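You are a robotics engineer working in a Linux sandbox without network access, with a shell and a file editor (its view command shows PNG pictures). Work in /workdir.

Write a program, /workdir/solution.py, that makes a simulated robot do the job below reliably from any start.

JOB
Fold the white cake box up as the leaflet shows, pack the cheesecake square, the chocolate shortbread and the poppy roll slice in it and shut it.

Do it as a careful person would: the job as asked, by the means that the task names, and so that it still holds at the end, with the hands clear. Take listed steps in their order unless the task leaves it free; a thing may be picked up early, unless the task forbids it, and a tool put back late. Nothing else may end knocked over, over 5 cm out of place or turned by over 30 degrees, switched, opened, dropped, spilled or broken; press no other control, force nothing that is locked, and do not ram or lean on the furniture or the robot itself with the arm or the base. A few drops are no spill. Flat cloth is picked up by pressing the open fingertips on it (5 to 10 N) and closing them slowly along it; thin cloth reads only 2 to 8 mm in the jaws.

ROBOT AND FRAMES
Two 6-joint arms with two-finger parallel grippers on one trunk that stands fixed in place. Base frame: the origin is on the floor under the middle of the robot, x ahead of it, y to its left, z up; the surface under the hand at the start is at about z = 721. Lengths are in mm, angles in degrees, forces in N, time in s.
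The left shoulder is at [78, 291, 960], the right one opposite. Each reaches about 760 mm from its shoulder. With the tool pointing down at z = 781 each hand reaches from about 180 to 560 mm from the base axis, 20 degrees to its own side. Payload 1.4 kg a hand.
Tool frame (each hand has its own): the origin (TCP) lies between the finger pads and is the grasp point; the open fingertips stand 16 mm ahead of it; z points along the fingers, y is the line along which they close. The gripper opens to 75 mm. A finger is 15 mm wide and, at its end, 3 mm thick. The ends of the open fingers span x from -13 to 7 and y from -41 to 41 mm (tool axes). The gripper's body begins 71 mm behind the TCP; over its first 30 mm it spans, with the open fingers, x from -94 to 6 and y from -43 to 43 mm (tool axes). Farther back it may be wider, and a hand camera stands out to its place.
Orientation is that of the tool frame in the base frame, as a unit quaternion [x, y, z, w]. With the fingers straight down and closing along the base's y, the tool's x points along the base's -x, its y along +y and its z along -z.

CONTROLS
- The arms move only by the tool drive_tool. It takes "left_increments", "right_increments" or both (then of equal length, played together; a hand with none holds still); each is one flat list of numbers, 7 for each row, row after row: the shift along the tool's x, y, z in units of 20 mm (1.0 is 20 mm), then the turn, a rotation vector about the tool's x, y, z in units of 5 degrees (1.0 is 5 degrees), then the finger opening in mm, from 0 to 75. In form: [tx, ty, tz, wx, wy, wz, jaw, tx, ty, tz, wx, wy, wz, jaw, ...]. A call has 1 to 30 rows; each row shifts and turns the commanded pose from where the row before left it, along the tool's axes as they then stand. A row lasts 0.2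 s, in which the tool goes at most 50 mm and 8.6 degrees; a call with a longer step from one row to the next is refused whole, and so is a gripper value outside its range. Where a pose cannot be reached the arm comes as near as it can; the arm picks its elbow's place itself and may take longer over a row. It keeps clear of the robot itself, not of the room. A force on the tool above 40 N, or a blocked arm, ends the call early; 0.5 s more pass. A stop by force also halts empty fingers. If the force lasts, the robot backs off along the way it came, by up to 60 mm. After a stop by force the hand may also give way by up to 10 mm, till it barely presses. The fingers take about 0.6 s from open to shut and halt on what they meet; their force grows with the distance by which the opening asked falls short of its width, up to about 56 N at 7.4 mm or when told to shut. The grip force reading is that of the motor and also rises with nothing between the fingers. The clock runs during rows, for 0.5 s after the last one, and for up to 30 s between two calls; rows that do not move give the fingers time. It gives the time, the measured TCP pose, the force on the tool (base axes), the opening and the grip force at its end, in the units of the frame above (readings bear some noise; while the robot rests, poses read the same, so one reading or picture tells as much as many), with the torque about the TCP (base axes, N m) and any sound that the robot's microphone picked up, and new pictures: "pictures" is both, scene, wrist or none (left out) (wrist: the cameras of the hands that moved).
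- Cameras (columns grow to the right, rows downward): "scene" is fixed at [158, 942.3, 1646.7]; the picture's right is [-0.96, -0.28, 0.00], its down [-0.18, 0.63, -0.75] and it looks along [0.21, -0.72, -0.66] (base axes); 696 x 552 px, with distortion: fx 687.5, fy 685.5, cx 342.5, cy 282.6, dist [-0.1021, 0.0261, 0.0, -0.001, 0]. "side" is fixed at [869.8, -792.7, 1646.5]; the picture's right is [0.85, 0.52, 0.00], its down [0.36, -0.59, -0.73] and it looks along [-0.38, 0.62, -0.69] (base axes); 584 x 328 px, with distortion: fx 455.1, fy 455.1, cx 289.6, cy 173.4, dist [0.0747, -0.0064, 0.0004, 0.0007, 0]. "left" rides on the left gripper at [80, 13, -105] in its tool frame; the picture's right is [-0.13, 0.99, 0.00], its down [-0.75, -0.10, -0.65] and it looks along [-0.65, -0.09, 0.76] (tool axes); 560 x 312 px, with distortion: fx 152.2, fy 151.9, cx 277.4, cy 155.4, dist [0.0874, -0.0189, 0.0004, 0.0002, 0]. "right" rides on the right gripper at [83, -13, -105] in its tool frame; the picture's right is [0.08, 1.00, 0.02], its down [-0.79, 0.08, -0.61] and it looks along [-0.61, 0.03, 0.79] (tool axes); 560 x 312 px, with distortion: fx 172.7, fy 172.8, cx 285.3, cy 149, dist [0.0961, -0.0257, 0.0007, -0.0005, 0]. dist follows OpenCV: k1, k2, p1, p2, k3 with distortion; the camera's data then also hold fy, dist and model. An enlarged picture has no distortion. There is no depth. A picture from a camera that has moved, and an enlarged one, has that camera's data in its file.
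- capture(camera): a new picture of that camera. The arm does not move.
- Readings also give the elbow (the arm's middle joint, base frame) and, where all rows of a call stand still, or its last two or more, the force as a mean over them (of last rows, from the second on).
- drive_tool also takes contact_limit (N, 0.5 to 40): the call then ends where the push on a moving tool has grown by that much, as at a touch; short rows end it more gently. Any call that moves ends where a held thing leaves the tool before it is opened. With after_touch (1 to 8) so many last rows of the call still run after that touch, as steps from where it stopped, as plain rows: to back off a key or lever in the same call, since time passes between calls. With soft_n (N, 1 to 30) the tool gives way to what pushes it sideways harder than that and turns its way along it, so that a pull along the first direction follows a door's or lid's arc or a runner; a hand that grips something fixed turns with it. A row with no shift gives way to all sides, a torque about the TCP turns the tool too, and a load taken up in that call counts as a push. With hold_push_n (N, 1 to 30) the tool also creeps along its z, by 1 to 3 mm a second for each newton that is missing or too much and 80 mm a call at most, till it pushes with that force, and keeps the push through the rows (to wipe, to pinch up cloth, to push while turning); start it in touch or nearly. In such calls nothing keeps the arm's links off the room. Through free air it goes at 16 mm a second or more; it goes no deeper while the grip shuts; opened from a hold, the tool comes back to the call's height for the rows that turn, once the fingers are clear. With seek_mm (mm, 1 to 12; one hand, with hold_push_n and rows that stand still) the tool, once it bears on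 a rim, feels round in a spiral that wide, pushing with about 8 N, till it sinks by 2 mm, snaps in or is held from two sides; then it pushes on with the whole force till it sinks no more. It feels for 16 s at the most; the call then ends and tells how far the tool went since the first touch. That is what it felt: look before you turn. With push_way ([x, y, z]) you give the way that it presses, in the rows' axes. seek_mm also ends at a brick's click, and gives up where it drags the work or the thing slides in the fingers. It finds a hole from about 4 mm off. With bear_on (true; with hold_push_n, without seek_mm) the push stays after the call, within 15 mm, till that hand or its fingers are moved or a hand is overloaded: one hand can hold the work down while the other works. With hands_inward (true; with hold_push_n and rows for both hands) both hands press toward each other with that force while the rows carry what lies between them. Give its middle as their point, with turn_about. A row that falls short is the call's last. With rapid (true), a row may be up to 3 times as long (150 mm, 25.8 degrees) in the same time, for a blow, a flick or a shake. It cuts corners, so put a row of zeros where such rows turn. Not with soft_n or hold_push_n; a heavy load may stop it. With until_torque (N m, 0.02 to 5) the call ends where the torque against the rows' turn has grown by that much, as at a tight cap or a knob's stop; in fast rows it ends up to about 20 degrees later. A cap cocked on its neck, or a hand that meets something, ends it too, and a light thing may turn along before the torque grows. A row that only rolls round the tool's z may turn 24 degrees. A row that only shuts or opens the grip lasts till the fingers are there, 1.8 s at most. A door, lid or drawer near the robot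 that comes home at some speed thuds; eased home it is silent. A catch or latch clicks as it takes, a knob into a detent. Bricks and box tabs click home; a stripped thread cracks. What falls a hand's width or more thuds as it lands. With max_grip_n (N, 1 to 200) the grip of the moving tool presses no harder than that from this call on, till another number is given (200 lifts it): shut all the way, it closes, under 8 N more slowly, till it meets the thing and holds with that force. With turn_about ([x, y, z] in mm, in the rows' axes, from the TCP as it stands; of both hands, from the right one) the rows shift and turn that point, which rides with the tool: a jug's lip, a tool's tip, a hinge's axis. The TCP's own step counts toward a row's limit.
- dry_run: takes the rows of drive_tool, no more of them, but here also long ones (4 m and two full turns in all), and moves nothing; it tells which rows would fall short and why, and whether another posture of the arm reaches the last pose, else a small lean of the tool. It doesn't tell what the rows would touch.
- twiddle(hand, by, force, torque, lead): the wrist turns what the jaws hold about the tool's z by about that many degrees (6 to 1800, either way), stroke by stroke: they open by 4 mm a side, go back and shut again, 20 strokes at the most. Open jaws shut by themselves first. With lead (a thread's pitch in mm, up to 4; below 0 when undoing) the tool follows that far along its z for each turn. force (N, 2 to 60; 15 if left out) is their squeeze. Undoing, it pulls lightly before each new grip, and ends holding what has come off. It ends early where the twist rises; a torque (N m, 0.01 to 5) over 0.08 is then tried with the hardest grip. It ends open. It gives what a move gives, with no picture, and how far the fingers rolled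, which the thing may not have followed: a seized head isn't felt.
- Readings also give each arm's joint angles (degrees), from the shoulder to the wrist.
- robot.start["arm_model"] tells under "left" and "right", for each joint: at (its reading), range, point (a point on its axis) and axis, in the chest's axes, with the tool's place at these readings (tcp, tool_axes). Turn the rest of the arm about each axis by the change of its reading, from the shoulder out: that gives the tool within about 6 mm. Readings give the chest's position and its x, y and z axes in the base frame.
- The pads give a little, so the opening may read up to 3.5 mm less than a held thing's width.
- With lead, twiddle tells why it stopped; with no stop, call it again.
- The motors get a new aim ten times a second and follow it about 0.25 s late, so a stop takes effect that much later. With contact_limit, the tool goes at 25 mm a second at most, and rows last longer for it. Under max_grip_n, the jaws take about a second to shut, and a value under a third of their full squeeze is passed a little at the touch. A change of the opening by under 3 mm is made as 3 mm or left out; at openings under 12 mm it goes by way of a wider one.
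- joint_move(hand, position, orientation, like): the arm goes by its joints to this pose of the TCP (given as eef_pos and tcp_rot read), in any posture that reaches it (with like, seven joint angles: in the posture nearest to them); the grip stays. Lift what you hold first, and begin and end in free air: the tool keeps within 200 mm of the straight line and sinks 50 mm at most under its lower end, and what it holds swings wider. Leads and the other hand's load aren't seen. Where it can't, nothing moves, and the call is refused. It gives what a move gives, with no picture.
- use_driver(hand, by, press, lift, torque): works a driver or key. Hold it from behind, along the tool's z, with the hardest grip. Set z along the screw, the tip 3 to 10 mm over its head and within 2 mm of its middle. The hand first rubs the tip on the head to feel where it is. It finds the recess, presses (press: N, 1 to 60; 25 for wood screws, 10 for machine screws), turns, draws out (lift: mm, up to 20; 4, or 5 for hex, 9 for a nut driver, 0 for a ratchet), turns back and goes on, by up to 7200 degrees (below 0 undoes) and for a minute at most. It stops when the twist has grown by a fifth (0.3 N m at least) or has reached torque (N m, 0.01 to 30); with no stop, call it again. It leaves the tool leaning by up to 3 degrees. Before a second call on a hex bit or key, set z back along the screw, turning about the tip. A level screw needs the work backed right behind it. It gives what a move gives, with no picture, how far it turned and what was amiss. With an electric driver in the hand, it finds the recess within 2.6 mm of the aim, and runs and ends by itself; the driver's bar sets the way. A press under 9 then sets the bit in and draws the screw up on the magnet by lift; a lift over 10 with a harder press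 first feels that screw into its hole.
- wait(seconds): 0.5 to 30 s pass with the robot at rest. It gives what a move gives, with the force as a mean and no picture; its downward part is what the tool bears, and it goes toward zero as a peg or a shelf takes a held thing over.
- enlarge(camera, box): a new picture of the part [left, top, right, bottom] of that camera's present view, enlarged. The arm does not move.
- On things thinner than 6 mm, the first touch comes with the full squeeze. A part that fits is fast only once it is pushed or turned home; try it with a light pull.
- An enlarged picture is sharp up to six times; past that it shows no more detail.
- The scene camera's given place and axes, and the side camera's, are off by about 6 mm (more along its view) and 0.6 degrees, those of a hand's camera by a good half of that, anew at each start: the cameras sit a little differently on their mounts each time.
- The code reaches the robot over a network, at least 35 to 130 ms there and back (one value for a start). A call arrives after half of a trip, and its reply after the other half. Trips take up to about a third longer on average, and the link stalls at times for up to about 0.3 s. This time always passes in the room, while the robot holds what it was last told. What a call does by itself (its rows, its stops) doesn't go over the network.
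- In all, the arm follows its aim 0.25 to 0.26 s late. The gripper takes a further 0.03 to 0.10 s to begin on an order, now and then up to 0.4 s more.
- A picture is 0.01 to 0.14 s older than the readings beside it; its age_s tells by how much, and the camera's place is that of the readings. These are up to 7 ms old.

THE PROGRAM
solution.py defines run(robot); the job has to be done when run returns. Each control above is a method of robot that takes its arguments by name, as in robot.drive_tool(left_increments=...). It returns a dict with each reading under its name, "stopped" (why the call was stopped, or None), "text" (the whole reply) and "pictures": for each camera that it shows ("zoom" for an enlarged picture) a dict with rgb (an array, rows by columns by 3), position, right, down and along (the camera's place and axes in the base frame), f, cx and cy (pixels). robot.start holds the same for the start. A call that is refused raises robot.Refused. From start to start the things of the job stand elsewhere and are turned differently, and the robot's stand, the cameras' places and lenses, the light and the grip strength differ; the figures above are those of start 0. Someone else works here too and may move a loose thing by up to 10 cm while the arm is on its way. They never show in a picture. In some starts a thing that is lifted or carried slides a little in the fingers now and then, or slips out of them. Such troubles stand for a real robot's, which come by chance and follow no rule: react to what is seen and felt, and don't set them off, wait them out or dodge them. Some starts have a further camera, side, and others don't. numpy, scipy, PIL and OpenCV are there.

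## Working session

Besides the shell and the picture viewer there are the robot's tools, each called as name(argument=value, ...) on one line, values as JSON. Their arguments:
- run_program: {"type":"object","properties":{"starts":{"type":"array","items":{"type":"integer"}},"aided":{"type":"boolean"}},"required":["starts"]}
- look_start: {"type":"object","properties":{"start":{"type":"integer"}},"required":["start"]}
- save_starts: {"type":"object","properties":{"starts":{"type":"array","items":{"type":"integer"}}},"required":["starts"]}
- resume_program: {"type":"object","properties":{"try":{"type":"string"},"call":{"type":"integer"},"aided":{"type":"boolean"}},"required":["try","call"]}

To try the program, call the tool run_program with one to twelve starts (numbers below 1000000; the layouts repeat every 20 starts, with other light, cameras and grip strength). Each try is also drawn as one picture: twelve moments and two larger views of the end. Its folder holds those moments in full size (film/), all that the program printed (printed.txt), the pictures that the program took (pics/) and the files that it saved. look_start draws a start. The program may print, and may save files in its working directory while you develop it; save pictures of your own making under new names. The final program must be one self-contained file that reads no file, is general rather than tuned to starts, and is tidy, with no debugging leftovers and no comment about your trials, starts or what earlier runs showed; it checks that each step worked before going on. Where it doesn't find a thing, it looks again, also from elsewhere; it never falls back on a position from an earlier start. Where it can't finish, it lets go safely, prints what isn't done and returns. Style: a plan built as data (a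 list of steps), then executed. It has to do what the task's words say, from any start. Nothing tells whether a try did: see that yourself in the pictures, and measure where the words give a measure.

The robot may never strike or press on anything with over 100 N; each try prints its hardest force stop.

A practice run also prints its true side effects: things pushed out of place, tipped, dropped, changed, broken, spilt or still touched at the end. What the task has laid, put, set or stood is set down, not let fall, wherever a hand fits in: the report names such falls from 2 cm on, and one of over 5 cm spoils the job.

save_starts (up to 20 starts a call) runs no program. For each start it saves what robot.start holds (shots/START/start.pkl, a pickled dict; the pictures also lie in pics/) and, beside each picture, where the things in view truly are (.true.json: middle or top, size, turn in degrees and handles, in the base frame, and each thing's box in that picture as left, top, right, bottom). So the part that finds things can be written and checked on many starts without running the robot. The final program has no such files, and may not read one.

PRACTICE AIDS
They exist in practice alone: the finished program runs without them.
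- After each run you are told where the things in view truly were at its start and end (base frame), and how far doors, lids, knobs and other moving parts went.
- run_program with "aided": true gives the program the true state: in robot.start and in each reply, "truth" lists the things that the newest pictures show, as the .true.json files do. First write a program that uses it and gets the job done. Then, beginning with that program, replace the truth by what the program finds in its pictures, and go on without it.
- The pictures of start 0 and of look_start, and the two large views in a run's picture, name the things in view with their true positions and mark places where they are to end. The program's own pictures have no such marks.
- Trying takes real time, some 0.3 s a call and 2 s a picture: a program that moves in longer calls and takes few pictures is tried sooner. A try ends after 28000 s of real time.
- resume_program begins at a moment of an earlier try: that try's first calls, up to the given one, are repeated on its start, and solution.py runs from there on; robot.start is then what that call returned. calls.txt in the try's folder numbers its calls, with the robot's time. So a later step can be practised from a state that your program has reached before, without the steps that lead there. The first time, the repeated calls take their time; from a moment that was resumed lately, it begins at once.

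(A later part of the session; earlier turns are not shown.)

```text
truly, parts that move: white cake box back wall turns from 90 (shut) to 0 (open) degrees: -0 at the start, -22.3 to 90.5 on the way, 87.6 at the end; white cake box right back ear turns from 90 (shut) to 0 (open) degrees: 0 at the start, -15.6 to 160.3 on the way, 89.5 at the end; white cake box lid turns from 90 (shut) to 0 (open) degrees: 0 at the start, -1.7 to 90.9 on the way, 90.9 at the end; white cake box right lid wing turns from 90 (shut) to 0 (open) degrees: 0 at the start, 0 to 166.3 on the way, 97 at the end; white cake box inner wall turns from 90 (shut) to 0 (open) degrees: -0 at the start, -0 to 106.8 on the way, 90.8 at the end; white cake box wall top turns from 90 (shut) to 0 (open) degrees: -0 at the start, -0 to 101.8 on the way, 88.4 at the end; white cake box front wall turns from 90 (shut) to 0 (open) degrees: -0 at the start, -0 to 90.5 on the way, 89.5 at the end; white cake box right side turns from 90 (shut) to 0 (open) degrees: 0 at the start, 0 to 147.9 on the way, 89.2 at the end
The box is folded, packed and shut.

start 203: the program ran to its end; ended at 1160 s after 745 calls; force stops 0; side effects: none; picture: runs/074_start203/film.png
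truly, at the start (base frame, mm): white cake box middle [406.0, 162.0, 727.0], turned 155.0 degrees; cheesecake square middle [568.0, 65.0, 739.0], turned -177.0 degrees; white cake box inside top [406.0, 161.0, 728.0], turned 155.0 degrees; chocolate shortbread middle [495.0, -126.0, 739.0], turned -112.0 degrees; poppy roll slice middle [546.0, -44.0, 739.0], turned 101.0 degrees; white cake box left lid wing middle [402.0, -92.0, 727.0], turned to 0.0 degrees (shut 90.0, open 0.0); white cake box lid flap middle [265.0, -143.0, 727.0], turned to 0.0 degrees (shut 90.0, open 0.0); white cake box lid middle [310.0, -45.0, 727.0], turned to 0.0 degrees (shut 90.0, open 0.0); white cake box left back ear middle [459.0, 10.0, 727.0], turned to 0.0 degrees (shut 90.0, open 0.0); white cake box right back ear middle [256.0, 104.0, 727.0], turned to 0.0 degrees (shut 90.0, open 0.0); white cake box right side middle [304.0, 209.0, 727.0], turned to 0.0 degrees (shut 90.0, open 0.0); white cake box right lid wing middle [215.0, -5.0, 727.0], turned to 0.0 degrees (shut 90.0, open 0.0); white cake box back wall middle [357.0, 57.0, 727.0], turned to -0.0 degrees (shut 90.0, open 0.0); leaflet middle [653.0, -248.0, 859.0], turned -107.0 degrees; white cake box right front ear middle [354.0, 314.0, 727.0], turned to -0.0 degrees (shut 90.0, open 0.0); white cake box front wall middle [455.0, 267.0, 727.0], turned to -0.0 degrees (shut 90.0, open 0.0)
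truly, at the end (base frame, mm): white cake box middle [364.0, 142.0, 727.0], turned 177.0 degrees; cheesecake square middle [401.0, 104.0, 739.0], turned 177.0 degrees; white cake box inside top [364.0, 140.0, 728.0], turned 177.0 degrees; chocolate shortbread middle [331.0, 106.0, 739.0], turned 179.0 degrees; poppy roll slice middle [365.0, 173.0, 739.0], turned 13.0 degrees; white cake box right front ear middle [312.0, 232.0, 753.0], turned to 89.6 degrees (shut 90.0, open 0.0); white cake box wall top middle [368.0, 229.0, 780.0], turned to 87.5 degrees (shut 90.0, open 0.0); white cake box lid flap middle [368.0, 223.0, 763.0], turned to 89.0 degrees (shut 90.0, open 0.0); white cake box front wall middle [369.0, 231.0, 754.0], turned to 89.5 degrees (shut 90.0, open 0.0); white cake box inner wall middle [368.0, 226.0, 754.0], turned to 91.7 degrees (shut 90.0, open 0.0); fork middle [109.0, -486.0, 773.0], turned -15.0 degrees; white cake box right lid wing middle [284.0, 144.0, 762.0], turned to 98.0 degrees (shut 90.0, open 0.0); white cake box right side middle [278.0, 146.0, 753.0], turned to 89.7 degrees (shut 90.0, open 0.0); white cake box left front ear middle [425.0, 226.0, 753.0], turned to 89.6 degrees (shut 90.0, open 0.0); white cake box lid middle [364.0, 136.0, 782.0], turned to 90.5 degrees (shut 90.0, open 0.0); white cake box left lid wing middle [444.0, 136.0, 762.0], turned to 95.3 degrees (shut 90.0, open 0.0)
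truly, parts that move: white cake box left lid wing turns from 90 (shut) to 0 (open) degrees: 0 at the start, 0 to 162.8 on the way, 95.3 at the end; white cake box lid flap turns from 90 (shut) to 0 (open) degrees: 0 at the start, 0 to 121.1 on the way, 89 at the end; white cake box lid turns from 90 (shut) to 0 (open) degrees: 0 at the start, -3 to 90.5 on the way, 90.5 at the end; white cake box left back ear turns from 90 (shut) to 0 (open) degrees: 0 at the start, -24.4 to 160.5 on the way, 89.5 at the end; white cake box right back ear turns from 90 (shut) to 0 (open) degrees: 0 at the start, -24.6 to 159.1 on the way, 89.5 at the end; white cake box right side turns from 90 (shut) to 0 (open) degrees: 0 at the start, 0 to 151.2 on the way, 89.7 at the end; white cake box right lid wing turns from 90 (shut) to 0 (open) degrees: 0 at the start, 0 to 167.9 on the way, 98 at the end; white cake box back wall turns from 90 (shut) to 0 (open) degrees: -0 at the start, -7.2 to 90.5 on the way, 87.6 at the end
The box is folded, packed and shut.

start 204: the program ran to its end; ended at 1229 s after 771 calls; force stops 0; side effects: none; picture: runs/074_start204/film.png
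truly, at the start (base frame, mm): white cake box middle [399.0, -67.0, 725.0], turned -179.0 degrees; cheesecake square middle [650.0, 23.0, 735.0], turned 171.0 degrees; white cake box inside top [399.0, -68.0, 726.0], turned -179.0 degrees; chocolate shortbread middle [607.0, -240.0, 736.0], turned 90.0 degrees; poppy roll slice middle [529.0, -297.0, 737.0], turned 88.0 degrees; white cake box right back ear middle [289.0, -183.0, 725.0], turned to 0.0 degrees (shut 90.0, open 0.0); white cake box right lid wing middle [299.0, -300.0, 725.0], turned to 0.0 degrees (shut 90.0, open 0.0); white cake box back wall middle [401.0, -183.0, 725.0], turned to 0.0 degrees (shut 90.0, open 0.0); white cake box right front ear middle [286.0, 48.0, 725.0], turned to -0.0 degrees (shut 90.0, open 0.0); white cake box lid middle [402.0, -295.0, 725.0], turned to 0.0 degrees (shut 90.0, open 0.0); white cake box right side middle [287.0, -68.0, 725.0], turned to 0.0 degrees (shut 90.0, open 0.0); white cake box front wall middle [398.0, 49.0, 725.0], turned to -0.0 degrees (shut 90.0, open 0.0); white cake box wall top middle [397.0, 77.0, 725.0], turned to 0.0 degrees (shut 90.0, open 0.0); white cake box inner wall middle [397.0, 105.0, 725.0], turned to 0.0 degrees (shut 90.0, open 0.0); white cake box left back ear middle [512.0, -180.0, 725.0], turned to 0.0 degrees (shut 90.0, open 0.0); white cake box left lid wing middle [505.0, -297.0, 725.0], turned to -0.0 degrees (shut 90.0, open 0.0)
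truly, at the end (base frame, mm): white cake box middle [379.0, 139.0, 725.0], turned -175.0 degrees; cheesecake square middle [417.0, 107.0, 737.0], turned -177.0 degrees; white cake box inside top [379.0, 138.0, 726.0], turned -175.0 degrees; chocolate shortbread middle [349.0, 99.0, 736.0], turned 96.0 degrees; poppy roll slice middle [374.0, 170.0, 737.0], turned 146.0 degrees; white cake box wall top middle [371.0, 226.0, 777.0], turned to 87.5 degrees (shut 90.0, open 0.0); white cake box right front ear middle [315.0, 221.0, 751.0], turned to 89.6 degrees (shut 90.0, open 0.0); white cake box front wall middle [371.0, 229.0, 751.0], turned to 89.5 degrees (shut 90.0, open 0.0); white cake box lid flap middle [372.0, 220.0, 756.0], turned to 87.7 degrees (shut 90.0, open 0.0); white cake box inner wall middle [372.0, 223.0, 752.0], turned to 91.7 degrees (shut 90.0, open 0.0); white cake box left front ear middle [428.0, 231.0, 751.0], turned to 89.6 degrees (shut 90.0, open 0.0); white cake box right lid wing middle [300.0, 131.0, 757.0], turned to 97.5 degrees (shut 90.0, open 0.0); white cake box right side middle [294.0, 132.0, 751.0], turned to 90.9 degrees (shut 90.0, open 0.0); white cake box lid middle [379.0, 134.0, 778.0], turned to 92.1 degrees (shut 90.0, open 0.0); white cake box left lid wing middle [458.0, 144.0, 757.0], turned to 98.9 degrees (shut 90.0, open 0.0); white cake box left side middle [464.0, 147.0, 751.0], turned to 90.5 degrees (shut 90.0, open 0.0)
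truly, parts that move: white cake box right back ear turns from 90 (shut) to 0 (open) degrees: 0 at the start, -10.6 to 157.9 on the way, 89.5 at the end; white cake box right lid wing turns from 90 (shut) to 0 (open) degrees: 0 at the start, 0 to 166.7 on the way, 97.5 at the end; white cake box back wall turns from 90 (shut) to 0 (open) degrees: 0 at the start, -4.9 to 90.5 on the way, 87.7 at the end; white cake box right front ear turns from 90 (shut) to 0 (open) degrees: -0 at the start, -10.7 to 159.7 on the way, 89.6 at the end; white cake box lid turns from 90 (shut) to 0 (open) degrees: 0 at the start, -3 to 92.1 on the way, 92.1 at the end; white cake box right side turns from 90 (shut) to 0 (open) degrees: 0 at the start, 0 to 145.6 on the way, 90.9 at the end; white cake box front wall turns from 90 (shut) to 0 (open) degrees: -0 at the start, -0 to 90.4 on the way, 89.5 at the end; white cake box wall top turns from 90 (shut) to 0 (open) degrees: 0 at the start, 0 to 101.2 on the way, 87.5 at the end
The box is folded, packed and shut.

start 205: the program ran to its end; ended at 1337 s after 859 calls; force stops 0; side effects: none; picture: runs/074_start205/film.png
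truly, at the start (base frame, mm): white cake box middle [418.0, -66.0, 721.0], turned 171.0 degrees; cheesecake square middle [598.0, 92.0, 734.0], turned -85.0 degrees; white cake box inside top [418.0, -68.0, 722.0], turned 171.0 degrees; chocolate shortbread middle [497.0, 198.0, 730.0], turned 73.0 degrees; poppy roll slice middle [683.0, -8.0, 733.0], turned -28.0 degrees; white cake box right back ear middle [290.0, -162.0, 721.0], turned to 0.0 degrees (shut 90.0, open 0.0); white cake box right side middle [308.0, -49.0, 721.0], turned to 0.0 degrees (shut 90.0, open 0.0); white cake box back wall middle [400.0, -181.0, 721.0], turned to -0.0 degrees (shut 90.0, open 0.0); white cake box right front ear middle [326.0, 66.0, 721.0], turned to -0.0 degrees (shut 90.0, open 0.0); white cake box right lid wing middle [280.0, -279.0, 721.0], turned to 0.0 degrees (shut 90.0, open 0.0); white cake box lid middle [382.0, -291.0, 721.0], turned to -0.0 degrees (shut 90.0, open 0.0); white cake box inner wall middle [445.0, 104.0, 721.0], turned to -0.0 degrees (shut 90.0, open 0.0); white cake box wall top middle [441.0, 76.0, 721.0], turned to -0.0 degrees (shut 90.0, open 0.0); white cake box front wall middle [437.0, 48.0, 721.0], turned to -0.0 degrees (shut 90.0, open 0.0); white cake box left back ear middle [511.0, -198.0, 721.0], turned to 0.0 degrees (shut 90.0, open 0.0); white cake box left side middle [529.0, -84.0, 721.0], turned to -0.0 degrees (shut 90.0, open 0.0)
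truly, at the end (base frame, mm): white cake box middle [383.0, 46.0, 721.0], turned 179.0 degrees; cheesecake square middle [421.0, 9.0, 734.0], turned -91.0 degrees; white cake box inside top [383.0, 44.0, 722.0], turned 179.0 degrees; chocolate shortbread middle [358.0, 9.0, 732.0], turned 89.0 degrees; poppy roll slice middle [381.0, 76.0, 733.0], turned 50.0 degrees; white cake box right front ear middle [327.0, 134.0, 747.0], turned to 89.6 degrees (shut 90.0, open 0.0); white cake box wall top middle [384.0, 133.0, 773.0], turned to 88.5 degrees (shut 90.0, open 0.0); white cake box front wall middle [384.0, 135.0, 747.0], turned to 89.5 degrees (shut 90.0, open 0.0); white cake box inner wall middle [384.0, 130.0, 747.0], turned to 90.7 degrees (shut 90.0, open 0.0); white cake box lid flap middle [384.0, 127.0, 749.0], turned to 86.9 degrees (shut 90.0, open 0.0); white cake box left front ear middle [441.0, 132.0, 746.0], turned to 89.6 degrees (shut 90.0, open 0.0); leaflet middle [559.0, 371.0, 853.0], turned 130.0 degrees; white cake box right side middle [297.0, 46.0, 747.0], turned to 89.8 degrees (shut 90.0, open 0.0); white cake box right lid wing middle [303.0, 44.0, 751.0], turned to 96.6 degrees (shut 90.0, open 0.0); white cake box right back ear middle [324.0, -41.0, 747.0], turned to 89.5 degrees (shut 90.0, open 0.0); white cake box lid middle [383.0, 40.0, 772.0], turned to 93.0 degrees (shut 90.0, open 0.0)
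truly, parts that move: white cake box right back ear turns from 90 (shut) to 0 (open) degrees: 0 at the start, -24.3 to 159.8 on the way, 89.5 at the end; white cake box right side turns from 90 (shut) to 0 (open) degrees: 0 at the start, 0 to 150.8 on the way, 89.8 at the end; white cake box back wall turns from 90 (shut) to 0 (open) degrees: -0 at the start, -7.3 to 90.5 on the way, 87.7 at the end; white cake box right front ear turns from 90 (shut) to 0 (open) degrees: -0 at the start, -23.8 to 159.1 on the way, 89.6 at the end; white cake box right lid wing turns from 90 (shut) to 0 (open) degrees: 0 at the start, 0 to 165.4 on the way, 96.6 at the end; white cake box lid turns from 90 (shut) to 0 (open) degrees: -0 at the start, -1.8 to 93 on the way, 93 at the end; white cake box inner wall turns from 90 (shut) to 0 (open) degrees: -0 at the start, -0 to 107.2 on the way, 90.7 at the end; white cake box wall top turns from 90 (shut) to 0 (open) degrees: -0 at the start, -0 to 102.2 on the way, 88.5 at the end
Trouble on trying to roll the front wall over the ears: left hand out of reach, approached as far as the arm can: row 5 (row 5: the arm would meet the robot's body; short by 10.0 mm and 2.0 degrees)
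The box is folded, packed and shut.

start 206: the program ran to its end; ended at 1042 s after 663 calls; force stops 0; side effects: none; picture: runs/074_start206/film.png
truly, at the start (base frame, mm): white cake box middle [329.0, -12.0, 727.0], turned -179.0 degrees; cheesecake square middle [522.0, -16.0, 739.0], turned 129.0 degrees; white cake box inside top [329.0, -13.0, 728.0], turned -179.0 degrees; chocolate shortbread middle [519.0, 185.0, 737.0], turned -122.0 degrees; poppy roll slice middle [567.0, -105.0, 739.0], turned -83.0 degrees; white cake box back wall middle [332.0, -128.0, 727.0], turned to -0.0 degrees (shut 90.0, open 0.0); white cake box inner wall middle [325.0, 160.0, 727.0], turned to -0.0 degrees (shut 90.0, open 0.0); white cake box wall top middle [326.0, 132.0, 727.0], turned to -0.0 degrees (shut 90.0, open 0.0); white cake box front wall middle [327.0, 104.0, 727.0], turned to -0.0 degrees (shut 90.0, open 0.0); white cake box right back ear middle [220.0, -130.0, 727.0], turned to 0.0 degrees (shut 90.0, open 0.0); white cake box lid middle [335.0, -240.0, 727.0], turned to 0.0 degrees (shut 90.0, open 0.0); white cake box right front ear middle [215.0, 102.0, 727.0], turned to -0.0 degrees (shut 90.0, open 0.0); white cake box left back ear middle [444.0, -124.0, 727.0], turned to 0.0 degrees (shut 90.0, open 0.0); white cake box right lid wing middle [232.0, -246.0, 727.0], turned to 0.0 degrees (shut 90.0, open 0.0); white cake box right side middle [217.0, -15.0, 727.0], turned to 0.0 degrees (shut 90.0, open 0.0); white cake box left front ear middle [438.0, 107.0, 727.0], turned to -0.0 degrees (shut 90.0, open 0.0)
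truly, at the end (base frame, mm): white cake box middle [378.0, 126.0, 727.0], turned 177.0 degrees; cheesecake square middle [414.0, 88.0, 739.0], turned 177.0 degrees; white cake box inside top [378.0, 125.0, 728.0], turned 177.0 degrees; chocolate shortbread middle [343.0, 92.0, 739.0], turned -94.0 degrees; poppy roll slice middle [379.0, 159.0, 739.0], turned -3.0 degrees; white cake box right front ear middle [327.0, 216.0, 753.0], turned to 89.6 degrees (shut 90.0, open 0.0); white cake box wall top middle [383.0, 213.0, 780.0], turned to 87.6 degrees (shut 90.0, open 0.0); white cake box lid flap middle [383.0, 207.0, 759.0], turned to 88.1 degrees (shut 90.0, open 0.0); white cake box front wall middle [383.0, 216.0, 754.0], turned to 89.5 degrees (shut 90.0, open 0.0); white cake box inner wall middle [383.0, 210.0, 754.0], turned to 91.6 degrees (shut 90.0, open 0.0); white cake box right lid wing middle [298.0, 129.0, 760.0], turned to 96.8 degrees (shut 90.0, open 0.0); white cake box right side middle [293.0, 131.0, 754.0], turned to 91.3 degrees (shut 90.0, open 0.0); white cake box left front ear middle [439.0, 210.0, 753.0], turned to 89.6 degrees (shut 90.0, open 0.0); white cake box lid middle [378.0, 120.0, 780.0], turned to 91.7 degrees (shut 90.0, open 0.0); fork middle [317.0, -600.0, 773.0], turned 6.0 degrees; white cake box left lid wing middle [458.0, 120.0, 760.0], turned to 98.5 degrees (shut 90.0, open 0.0)
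truly, parts that move: white cake box back wall turns from 90 (shut) to 0 (open) degrees: -0 at the start, -20.7 to 90.5 on the way, 87.7 at the end; white cake box inner wall turns from 90 (shut) to 0 (open) degrees: -0 at the start, -0 to 107.9 on the way, 91.6 at the end; white cake box wall top turns from 90 (shut) to 0 (open) degrees: -0 at the start, -0 to 102.1 on the way, 87.6 at the end; white cake box front wall turns from 90 (shut) to 0 (open) degrees: -0 at the start, -0 to 90.5 on the way, 89.5 at the end; white cake box right back ear turns from 90 (shut) to 0 (open) degrees: 0 at the start, -16.3 to 158.8 on the way, 89.7 at the end; white cake box lid turns from 90 (shut) to 0 (open) degrees: 0 at the start, -3 to 91.7 on the way, 91.7 at the end; white cake box right front ear turns from 90 (shut) to 0 (open) degrees: -0 at the start, -15.5 to 160 on the way, 89.6 at the end; white cake box left back ear turns from 90 (shut) to 0 (open) degrees: 0 at the start, -24.4 to 156.1 on the way, 89.5 at the end
The box is folded, packed and shut.

start 207: the program ran to its end; ended at 1128 s after 736 calls; force stops 0; side effects: none; picture: runs/074_start207/film.png
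truly, at the start (base frame, mm): white cake box middle [356.0, 236.0, 721.0], turned -178.0 degrees; cheesecake square middle [510.0, -99.0, 732.0], turned 75.0 degrees; white cake box inside top [356.0, 235.0, 722.0], turned -178.0 degrees; chocolate shortbread middle [543.0, 101.0, 733.0], turned -89.0 degrees; poppy roll slice middle [534.0, 275.0, 733.0], turned 113.0 degrees; white cake box right lid wing middle [260.0, 2.0, 721.0], turned to 0.0 degrees (shut 90.0, open 0.0); white cake box lid middle [363.0, 9.0, 721.0], turned to 0.0 degrees (shut 90.0, open 0.0); white cake box lid flap middle [366.0, -99.0, 721.0], turned to 0.0 degrees (shut 90.0, open 0.0); white cake box right side middle [244.0, 233.0, 721.0], turned to 0.0 degrees (shut 90.0, open 0.0); white cake box right back ear middle [248.0, 118.0, 721.0], turned to 0.0 degrees (shut 90.0, open 0.0); white cake box front wall middle [353.0, 352.0, 721.0], turned to -0.0 degrees (shut 90.0, open 0.0); white cake box right front ear middle [241.0, 349.0, 721.0], turned to -0.0 degrees (shut 90.0, open 0.0); white cake box back wall middle [360.0, 121.0, 721.0], turned to -0.0 degrees (shut 90.0, open 0.0); white cake box wall top middle [352.0, 380.0, 721.0], turned to -0.0 degrees (shut 90.0, open 0.0); white cake box left side middle [468.0, 239.0, 721.0], turned to 0.0 degrees (shut 90.0, open 0.0); white cake box left lid wing middle [466.0, 8.0, 721.0], turned to 0.0 degrees (shut 90.0, open 0.0)
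truly, at the end (base frame, mm): white cake box middle [378.0, 142.0, 721.0], turned 178.0 degrees; cheesecake square middle [420.0, 108.0, 734.0], turned 90.0 degrees; white cake box inside top [378.0, 141.0, 722.0], turned 178.0 degrees; chocolate shortbread middle [344.0, 109.0, 733.0], turned -92.0 degrees; fork middle [260.0, -468.0, 766.0], turned 2.0 degrees; white cake box right front ear middle [324.0, 231.0, 747.0], turned to 89.6 degrees (shut 90.0, open 0.0); white cake box wall top middle [381.0, 230.0, 773.0], turned to 88.0 degrees (shut 90.0, open 0.0); white cake box front wall middle [381.0, 232.0, 747.0], turned to 89.5 degrees (shut 90.0, open 0.0); white cake box lid flap middle [381.0, 223.0, 752.0], turned to 87.8 degrees (shut 90.0, open 0.0); white cake box inner wall middle [381.0, 227.0, 748.0], turned to 91.2 degrees (shut 90.0, open 0.0); white cake box right lid wing middle [297.0, 143.0, 753.0], turned to 94.8 degrees (shut 90.0, open 0.0); white cake box right side middle [292.0, 145.0, 747.0], turned to 90.0 degrees (shut 90.0, open 0.0); white cake box lid middle [378.0, 137.0, 774.0], turned to 92.0 degrees (shut 90.0, open 0.0); white cake box left lid wing middle [458.0, 138.0, 753.0], turned to 97.2 degrees (shut 90.0, open 0.0); white cake box left side middle [464.0, 139.0, 747.0], turned to 90.8 degrees (shut 90.0, open 0.0); white cake box right back ear middle [317.0, 57.0, 747.0], turned to 89.5 degrees (shut 90.0, open 0.0)
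truly, parts that move: white cake box right lid wing turns from 90 (shut) to 0 (open) degrees: 0 at the start, 0 to 162.6 on the way, 94.8 at the end; white cake box lid turns from 90 (shut) to 0 (open) degrees: 0 at the start, -3 to 92 on the way, 92 at the end; white cake box lid flap turns from 90 (shut) to 0 (open) degrees: 0 at the start, 0 to 121.2 on the way, 87.8 at the end; white cake box right side turns from 90 (shut) to 0 (open) degrees: 0 at the start, 0 to 148.1 on the way, 90 at the end; white cake box right back ear turns from 90 (shut) to 0 (open) degrees: 0 at the start, -17 to 159.2 on the way, 89.5 at the end; white cake box front wall turns from 90 (shut) to 0 (open) degrees: -0 at the start, -0 to 90.4 on the way, 89.5 at the end; white cake box right front ear turns from 90 (shut) to 0 (open) degrees: -0 at the start, -16.3 to 159.8 on the way, 89.6 at the end; white cake box back wall turns from 90 (shut) to 0 (open) degrees: -0 at the start, -19.4 to 90.5 on the way, 87.7 at the end
The box is folded, packed and shut.

start 208: the program ran to its end; ended at 1183 s after 765 calls; force stops 0; side effects: none; picture: runs/074_start208/film.png
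truly, at the start (base frame, mm): white cake box middle [427.0, 169.0, 712.0], turned 149.0 degrees; cheesecake square middle [642.0, 137.0, 725.0], turned -83.0 degrees; white cake box inside top [426.0, 168.0, 713.0], turned 149.0 degrees; chocolate shortbread middle [577.0, -158.0, 722.0], turned 84.0 degrees; poppy roll slice middle [635.0, -17.0, 723.0], turned -151.0 degrees; white cake box left lid wing middle [395.0, -83.0, 712.0], turned to 0.0 degrees (shut 90.0, open 0.0); white cake box lid flap middle [252.0, -118.0, 712.0], turned to 0.0 degrees (shut 90.0, open 0.0); white cake box lid middle [309.0, -26.0, 712.0], turned to 0.0 degrees (shut 90.0, open 0.0); white cake box right back ear middle [272.0, 129.0, 712.0], turned to 0.0 degrees (shut 90.0, open 0.0); white cake box left back ear middle [463.0, 13.0, 712.0], turned to 0.0 degrees (shut 90.0, open 0.0); white cake box right side middle [331.0, 227.0, 712.0], turned to 0.0 degrees (shut 90.0, open 0.0); white cake box back wall middle [367.0, 70.0, 712.0], turned to -0.0 degrees (shut 90.0, open 0.0); white cake box right lid wing middle [218.0, 25.0, 712.0], turned to 0.0 degrees (shut 90.0, open 0.0); white cake box right front ear middle [392.0, 326.0, 712.0], turned to -0.0 degrees (shut 90.0, open 0.0); white cake box front wall middle [487.0, 268.0, 712.0], turned to -0.0 degrees (shut 90.0, open 0.0); white cake box left side middle [523.0, 111.0, 712.0], turned to -0.0 degrees (shut 90.0, open 0.0)
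truly, at the end (base frame, mm): white cake box middle [360.0, 158.0, 712.0], turned -176.0 degrees; cheesecake square middle [398.0, 126.0, 725.0], turned -86.0 degrees; white cake box inside top [360.0, 157.0, 713.0], turned -176.0 degrees; chocolate shortbread middle [330.0, 119.0, 724.0], turned 95.0 degrees; poppy roll slice middle [357.0, 190.0, 723.0], turned -58.0 degrees; white cake box wall top middle [353.0, 245.0, 764.0], turned to 88.5 degrees (shut 90.0, open 0.0); white cake box right front ear middle [298.0, 241.0, 737.0], turned to 89.6 degrees (shut 90.0, open 0.0); fork middle [270.0, -498.0, 757.0], turned -7.0 degrees; white cake box lid flap middle [354.0, 239.0, 744.0], turned to 88.2 degrees (shut 90.0, open 0.0); white cake box front wall middle [353.0, 248.0, 738.0], turned to 89.5 degrees (shut 90.0, open 0.0); white cake box inner wall middle [354.0, 243.0, 739.0], turned to 90.7 degrees (shut 90.0, open 0.0); white cake box left front ear middle [410.0, 249.0, 737.0], turned to 89.6 degrees (shut 90.0, open 0.0); white cake box right lid wing middle [280.0, 151.0, 745.0], turned to 97.8 degrees (shut 90.0, open 0.0); white cake box right side middle [274.0, 152.0, 738.0], turned to 91.4 degrees (shut 90.0, open 0.0); white cake box lid middle [360.0, 153.0, 765.0], turned to 91.6 degrees (shut 90.0, open 0.0); white cake box left lid wing middle [439.0, 162.0, 745.0], turned to 98.0 degrees (shut 90.0, open 0.0)
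truly, parts that move: white cake box left lid wing turns from 90 (shut) to 0 (open) degrees: 0 at the start, 0 to 167.6 on the way, 98 at the end; white cake box lid flap turns from 90 (shut) to 0 (open) degrees: 0 at the start, 0 to 121.5 on the way, 88.2 at the end; white cake box lid turns from 90 (shut) to 0 (open) degrees: 0 at the start, -1.8 to 91.6 on the way, 91.6 at the end; white cake box right back ear turns from 90 (shut) to 0 (open) degrees: 0 at the start, -26.1 to 159.2 on the way, 90.6 at the end; white cake box left back ear turns from 90 (shut) to 0 (open) degrees: 0 at the start, -27.9 to 158 on the way, 90.1 at the end; white cake box right side turns from 90 (shut) to 0 (open) degrees: 0 at the start, 0 to 151.7 on the way, 91.4 at the end; white cake box back wall turns from 90 (shut) to 0 (open) degrees: -0 at the start, -7 to 90.5 on the way, 87.7 at the end; white cake box right lid wing turns from 90 (shut) to 0 (open) degrees: 0 at the start, 0 to 167 on the way, 97.8 at the end
The box is folded, packed and shut.

start 209: the program ran to its end; ended at 1247 s after 821 calls; force stops 0; side effects: none; picture: runs/074_start209/film.png
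truly, at the start (base frame, mm): white cake box middle [313.0, 30.0, 724.0], turned -163.0 degrees; cheesecake square middle [511.0, -46.0, 736.0], turned -121.0 degrees; white cake box inside top [313.0, 29.0, 725.0], turned -163.0 degrees; chocolate shortbread middle [483.0, 66.0, 736.0], turned -83.0 degrees; poppy roll slice middle [454.0, 216.0, 736.0], turned -22.0 degrees; white cake box left front ear middle [385.0, 175.0, 724.0], turned to -0.0 degrees (shut 90.0, open 0.0); white cake box wall top middle [270.0, 168.0, 724.0], turned to -0.0 degrees (shut 90.0, open 0.0); white cake box inner wall middle [262.0, 194.0, 724.0], turned to -0.0 degrees (shut 90.0, open 0.0); white cake box front wall middle [278.0, 141.0, 724.0], turned to -0.0 degrees (shut 90.0, open 0.0); white cake box left side middle [420.0, 63.0, 724.0], turned to -0.0 degrees (shut 90.0, open 0.0); white cake box right back ear middle [240.0, -113.0, 724.0], turned to 0.0 degrees (shut 90.0, open 0.0); white cake box right side middle [206.0, -3.0, 724.0], turned to -0.0 degrees (shut 90.0, open 0.0); white cake box back wall middle [347.0, -80.0, 724.0], turned to -0.0 degrees (shut 90.0, open 0.0); leaflet middle [552.0, 406.0, 856.0], turned 105.0 degrees; white cake box right front ear middle [171.0, 108.0, 724.0], turned to -0.0 degrees (shut 90.0, open 0.0); white cake box right lid wing middle [283.0, -222.0, 724.0], turned to 0.0 degrees (shut 90.0, open 0.0)
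truly, at the end (base frame, mm): white cake box middle [316.0, 75.0, 724.0], turned -170.0 degrees; cheesecake square middle [361.0, 44.0, 736.0], turned -169.0 degrees; white cake box inside top [317.0, 74.0, 725.0], turned -170.0 degrees; chocolate shortbread middle [280.0, 30.0, 736.0], turned -80.0 degrees; poppy roll slice middle [307.0, 106.0, 736.0], turned -97.0 degrees; white cake box wall top middle [301.0, 161.0, 776.0], turned to 87.9 degrees (shut 90.0, open 0.0); white cake box front wall middle [301.0, 163.0, 750.0], turned to 89.5 degrees (shut 90.0, open 0.0); white cake box inner wall middle [301.0, 158.0, 751.0], turned to 91.3 degrees (shut 90.0, open 0.0); white cake box lid flap middle [302.0, 155.0, 754.0], turned to 87.4 degrees (shut 90.0, open 0.0); fork middle [368.0, -502.0, 769.0], turned 29.0 degrees; white cake box left front ear middle [357.0, 171.0, 750.0], turned to 89.6 degrees (shut 90.0, open 0.0); white cake box lid middle [317.0, 70.0, 776.0], turned to 92.5 degrees (shut 90.0, open 0.0); white cake box right lid wing middle [237.0, 59.0, 755.0], turned to 95.6 degrees (shut 90.0, open 0.0); white cake box right side middle [231.0, 60.0, 750.0], turned to 89.4 degrees (shut 90.0, open 0.0); white cake box left lid wing middle [395.0, 87.0, 755.0], turned to 98.6 degrees (shut 90.0, open 0.0); white cake box left side middle [401.0, 90.0, 750.0], turned to 90.4 degrees (shut 90.0, open 0.0)
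truly, parts that move: white cake box left front ear turns from 90 (shut) to 0 (open) degrees: -0 at the start, -26.4 to 159.8 on the way, 89.6 at the end; white cake box wall top turns from 90 (shut) to 0 (open) degrees: -0 at the start, -0 to 102.3 on the way, 87.9 at the end; white cake box inner wall turns from 90 (shut) to 0 (open) degrees: -0 at the start, -0 to 106.7 on the way, 91.3 at the end; white cake box front wall turns from 90 (shut) to 0 (open) degrees: -0 at the start, -0 to 90.5 on the way, 89.5 at the end; white cake box left side turns from 90 (shut) to 0 (open) degrees: -0 at the start, -0 to 152 on the way, 90.4 at the end; white cake box right back ear turns from 90 (shut) to 0 (open) degrees: 0 at the start, -17.9 to 159.1 on the way, 89.5 at the end; white cake box right side turns from 90 (shut) to 0 (open) degrees: -0 at the start, -0 to 148.5 on the way, 89.4 at the end; white cake box back wall turns from 90 (shut) to 0 (open) degrees: -0 at the start, -18.1 to 90.5 on the way, 87.7 at the end
The box is folded, packed and shut.

start 210: the program ran to its end; ended at 1276 s after 775 calls; force stops 1, the hardest at 40 N; side effects: none; picture: runs/074_start210/film.png
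truly, at the start (base frame, mm): white cake box middle [365.0, 168.0, 718.0], turned 164.0 degrees; cheesecake square middle [557.0, 148.0, 729.0], turned -171.0 degrees; white cake box inside top [364.0, 167.0, 719.0], turned 164.0 degrees; chocolate shortbread middle [514.0, -57.0, 730.0], turned -109.0 degrees; poppy roll slice middle [434.0, -184.0, 729.0], turned 0.0 degrees; folded daffodil napkin middle [464.0, -571.0, 832.0], turned 45.0 degrees; fork middle [77.0, -498.0, 764.0], turned -15.0 degrees; white cake box right side middle [257.0, 199.0, 718.0], turned to 0.0 degrees (shut 90.0, open 0.0); white cake box right back ear middle [225.0, 89.0, 718.0], turned to 0.0 degrees (shut 90.0, open 0.0); white cake box back wall middle [332.0, 57.0, 718.0], turned to -0.0 degrees (shut 90.0, open 0.0); white cake box right front ear middle [290.0, 311.0, 718.0], turned to -0.0 degrees (shut 90.0, open 0.0); white cake box front wall middle [397.0, 279.0, 718.0], turned to -0.0 degrees (shut 90.0, open 0.0); white cake box left side middle [472.0, 136.0, 718.0], turned to 0.0 degrees (shut 90.0, open 0.0); tall glass middle [528.0, -611.0, 825.0], turned 165.0 degrees; white cake box left back ear middle [440.0, 26.0, 718.0], turned to 0.0 degrees (shut 90.0, open 0.0); white cake box right lid wing middle [201.0, -26.0, 718.0], turned to 0.0 degrees (shut 90.0, open 0.0)
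truly, at the end (base frame, mm): white cake box middle [363.0, 265.0, 718.0], turned 178.0 degrees; cheesecake square middle [402.0, 229.0, 730.0], turned 178.0 degrees; white cake box inside top [362.0, 264.0, 719.0], turned 178.0 degrees; chocolate shortbread middle [329.0, 232.0, 730.0], turned -92.0 degrees; poppy roll slice middle [362.0, 296.0, 730.0], turned -71.0 degrees; white cake box right front ear middle [308.0, 354.0, 744.0], turned to 89.6 degrees (shut 90.0, open 0.0); white cake box right lid wing middle [283.0, 265.0, 749.0], turned to 98.2 degrees (shut 90.0, open 0.0); white cake box right side middle [277.0, 267.0, 744.0], turned to 90.3 degrees (shut 90.0, open 0.0); white cake box wall top middle [365.0, 352.0, 770.0], turned to 88.0 degrees (shut 90.0, open 0.0); white cake box lid middle [362.0, 259.0, 770.0], turned to 92.5 degrees (shut 90.0, open 0.0); white cake box lid flap middle [365.0, 346.0, 748.0], turned to 87.4 degrees (shut 90.0, open 0.0); white cake box inner wall middle [365.0, 350.0, 745.0], turned to 91.2 degrees (shut 90.0, open 0.0); white cake box front wall middle [365.0, 355.0, 744.0], turned to 89.5 degrees (shut 90.0, open 0.0); white cake box right back ear middle [302.0, 179.0, 744.0], turned to 89.5 degrees (shut 90.0, open 0.0); white cake box left front ear middle [422.0, 351.0, 744.0], turned to 89.6 degrees (shut 90.0, open 0.0); white cake box back wall middle [360.0, 174.0, 744.0], turned to 87.7 degrees (shut 90.0, open 0.0)
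truly, parts that move: white cake box right side turns from 90 (shut) to 0 (open) degrees: 0 at the start, -0.3 to 153.9 on the way, 90.3 at the end; white cake box right back ear turns from 90 (shut) to 0 (open) degrees: 0 at the start, -31.5 to 158.8 on the way, 89.5 at the end; white cake box back wall turns from 90 (shut) to 0 (open) degrees: -0 at the start, -18 to 90.5 on the way, 87.7 at the end; white cake box right front ear turns from 90 (shut) to 0 (open) degrees: -0 at the start, -30.8 to 159.4 on the way, 89.6 at the end; white cake box front wall turns from 90 (shut) to 0 (open) degrees: -0 at the start, -0 to 90.5 on the way, 89.5 at the end; white cake box left side turns from 90 (shut) to 0 (open) degrees: 0 at the start, -0.1 to 152.9 on the way, 90.3 at the end; white cake box left back ear turns from 90 (shut) to 0 (open) degrees: 0 at the start, -27.9 to 160.4 on the way, 89.5 at the end; white cake box right lid wing turns from 90 (shut) to 0 (open) degrees: 0 at the start, 0 to 167.5 on the way, 98.2 at the end
Trouble on trying to prise the near side off the table: stopped in row 5 (left hand): the force on the tool passed its limit at 40 N (the readings are from after the stop); the commanded pose is now the measured one
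The box is folded, packed and shut.

start 211: the program ran to its end; ended at 1309 s after 773 calls; force stops 0; side effects: none; picture: runs/074_start211/film.png
truly, at the start (base frame, mm): white cake box middle [291.0, 139.0, 721.0], turned -172.0 degrees; cheesecake square middle [519.0, 40.0, 734.0], turned -83.0 degrees; white cake box inside top [291.0, 138.0, 722.0], turned -172.0 degrees; chocolate shortbread middle [495.0, 227.0, 733.0], turned 104.0 degrees; poppy roll slice middle [523.0, -107.0, 731.0], turned -107.0 degrees; white cake box lid middle [321.0, -86.0, 721.0], turned to 0.0 degrees (shut 90.0, open 0.0); white cake box right lid wing middle [219.0, -104.0, 721.0], turned to 0.0 degrees (shut 90.0, open 0.0); white cake box left side middle [402.0, 154.0, 721.0], turned to 0.0 degrees (shut 90.0, open 0.0); white cake box lid flap middle [335.0, -193.0, 721.0], turned to 0.0 degrees (shut 90.0, open 0.0); white cake box left lid wing middle [424.0, -77.0, 721.0], turned to 0.0 degrees (shut 90.0, open 0.0); white cake box front wall middle [276.0, 254.0, 721.0], turned to -0.0 degrees (shut 90.0, open 0.0); white cake box left front ear middle [387.0, 269.0, 721.0], turned to -0.0 degrees (shut 90.0, open 0.0); white cake box back wall middle [306.0, 25.0, 721.0], turned to -0.0 degrees (shut 90.0, open 0.0); white cake box wall top middle [272.0, 282.0, 721.0], turned to -0.0 degrees (shut 90.0, open 0.0); white cake box inner wall middle [269.0, 310.0, 721.0], turned to -0.0 degrees (shut 90.0, open 0.0); white cake box right back ear middle [195.0, 11.0, 721.0], turned to 0.0 degrees (shut 90.0, open 0.0)
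truly, at the end (base frame, mm): white cake box middle [353.0, 155.0, 721.0], turned -176.0 degrees; cheesecake square middle [389.0, 122.0, 734.0], turned -86.0 degrees; white cake box inside top [353.0, 154.0, 722.0], turned -176.0 degrees; chocolate shortbread middle [319.0, 121.0, 733.0], turned 93.0 degrees; poppy roll slice middle [350.0, 185.0, 733.0], turned -16.0 degrees; fork middle [273.0, -471.0, 766.0], turned 7.0 degrees; white cake box wall top middle [347.0, 242.0, 773.0], turned to 87.8 degrees (shut 90.0, open 0.0); white cake box right front ear middle [291.0, 238.0, 747.0], turned to 89.6 degrees (shut 90.0, open 0.0); white cake box lid flap middle [348.0, 236.0, 756.0], turned to 88.8 degrees (shut 90.0, open 0.0); white cake box front wall middle [347.0, 244.0, 747.0], turned to 89.5 degrees (shut 90.0, open 0.0); white cake box inner wall middle [348.0, 239.0, 748.0], turned to 91.4 degrees (shut 90.0, open 0.0); white cake box left front ear middle [404.0, 246.0, 747.0], turned to 89.6 degrees (shut 90.0, open 0.0); white cake box right lid wing middle [271.0, 148.0, 755.0], turned to 91.4 degrees (shut 90.0, open 0.0); white cake box right side middle [267.0, 149.0, 747.0], turned to 89.7 degrees (shut 90.0, open 0.0); white cake box lid middle [353.0, 149.0, 775.0], turned to 90.8 degrees (shut 90.0, open 0.0); white cake box left lid wing middle [433.0, 159.0, 755.0], turned to 96.7 degrees (shut 90.0, open 0.0)
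truly, parts that move: white cake box lid turns from 90 (shut) to 0 (open) degrees: 0 at the start, -3 to 90.8 on the way, 90.8 at the end; white cake box right lid wing turns from 90 (shut) to 0 (open) degrees: 0 at the start, 0 to 156.2 on the way, 91.4 at the end; white cake box left side turns from 90 (shut) to 0 (open) degrees: 0 at the start, 0 to 150.1 on the way, 90.3 at the end; white cake box lid flap turns from 90 (shut) to 0 (open) degrees: 0 at the start, 0 to 121 on the way, 88.8 at the end; white cake box left lid wing turns from 90 (shut) to 0 (open) degrees: 0 at the start, 0 to 165.4 on the way, 96.7 at the end; white cake box front wall turns from 90 (shut) to 0 (open) degrees: -0 at the start, -0.2 to 90.5 on the way, 89.5 at the end; white cake box left front ear turns from 90 (shut) to 0 (open) degrees: -0 at the start, -21.2 to 160 on the way, 89.6 at the end; white cake box back wall turns from 90 (shut) to 0 (open) degrees: -0 at the start, -5.4 to 90.5 on the way, 87.6 at the end
The box is folded, packed and shut.
```

```bash
cd /workdir && cp solution.py old/solution_074.py; ls runs/074_start207 runs/074_start207/film; ls runs/074_start207/pics | grep png | tail -40 | paste -s
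```

```text
runs/074_start207:
calls.txt
film
film.png
pics
printed.txt
solution.py

runs/074_start207/film:
00_0s.png
01_199s.png
02_477s.png
03_642s.png
04_734s.png
05_823s.png
06_904s.png
07_929s.png
08_958s.png
09_977s.png
10_1021s.png
11_1128s.png
671_left.png	672_right.png	673_scene.png	674_left.png	675_right.png	676_scene.png	677_left.png	678_right.png	679_scene.png	681_left.png	682_right.png	683_scene.png	684_left.png	691_left.png	692_right.png	693_scene.png	699_left.png	700_right.png	701_scene.png	702_left.png	703_right.png	704_scene.png	707_left.png	708_right.png	709_scene.png	718_left.png	719_right.png	720_scene.png	724_left.png	725_right.png	726_scene.png	741_left.png	742_right.png	743_scene.png	746_left.png	747_right.png	748_scene.png	764_left.png	765_right.png	766_scene.png
```

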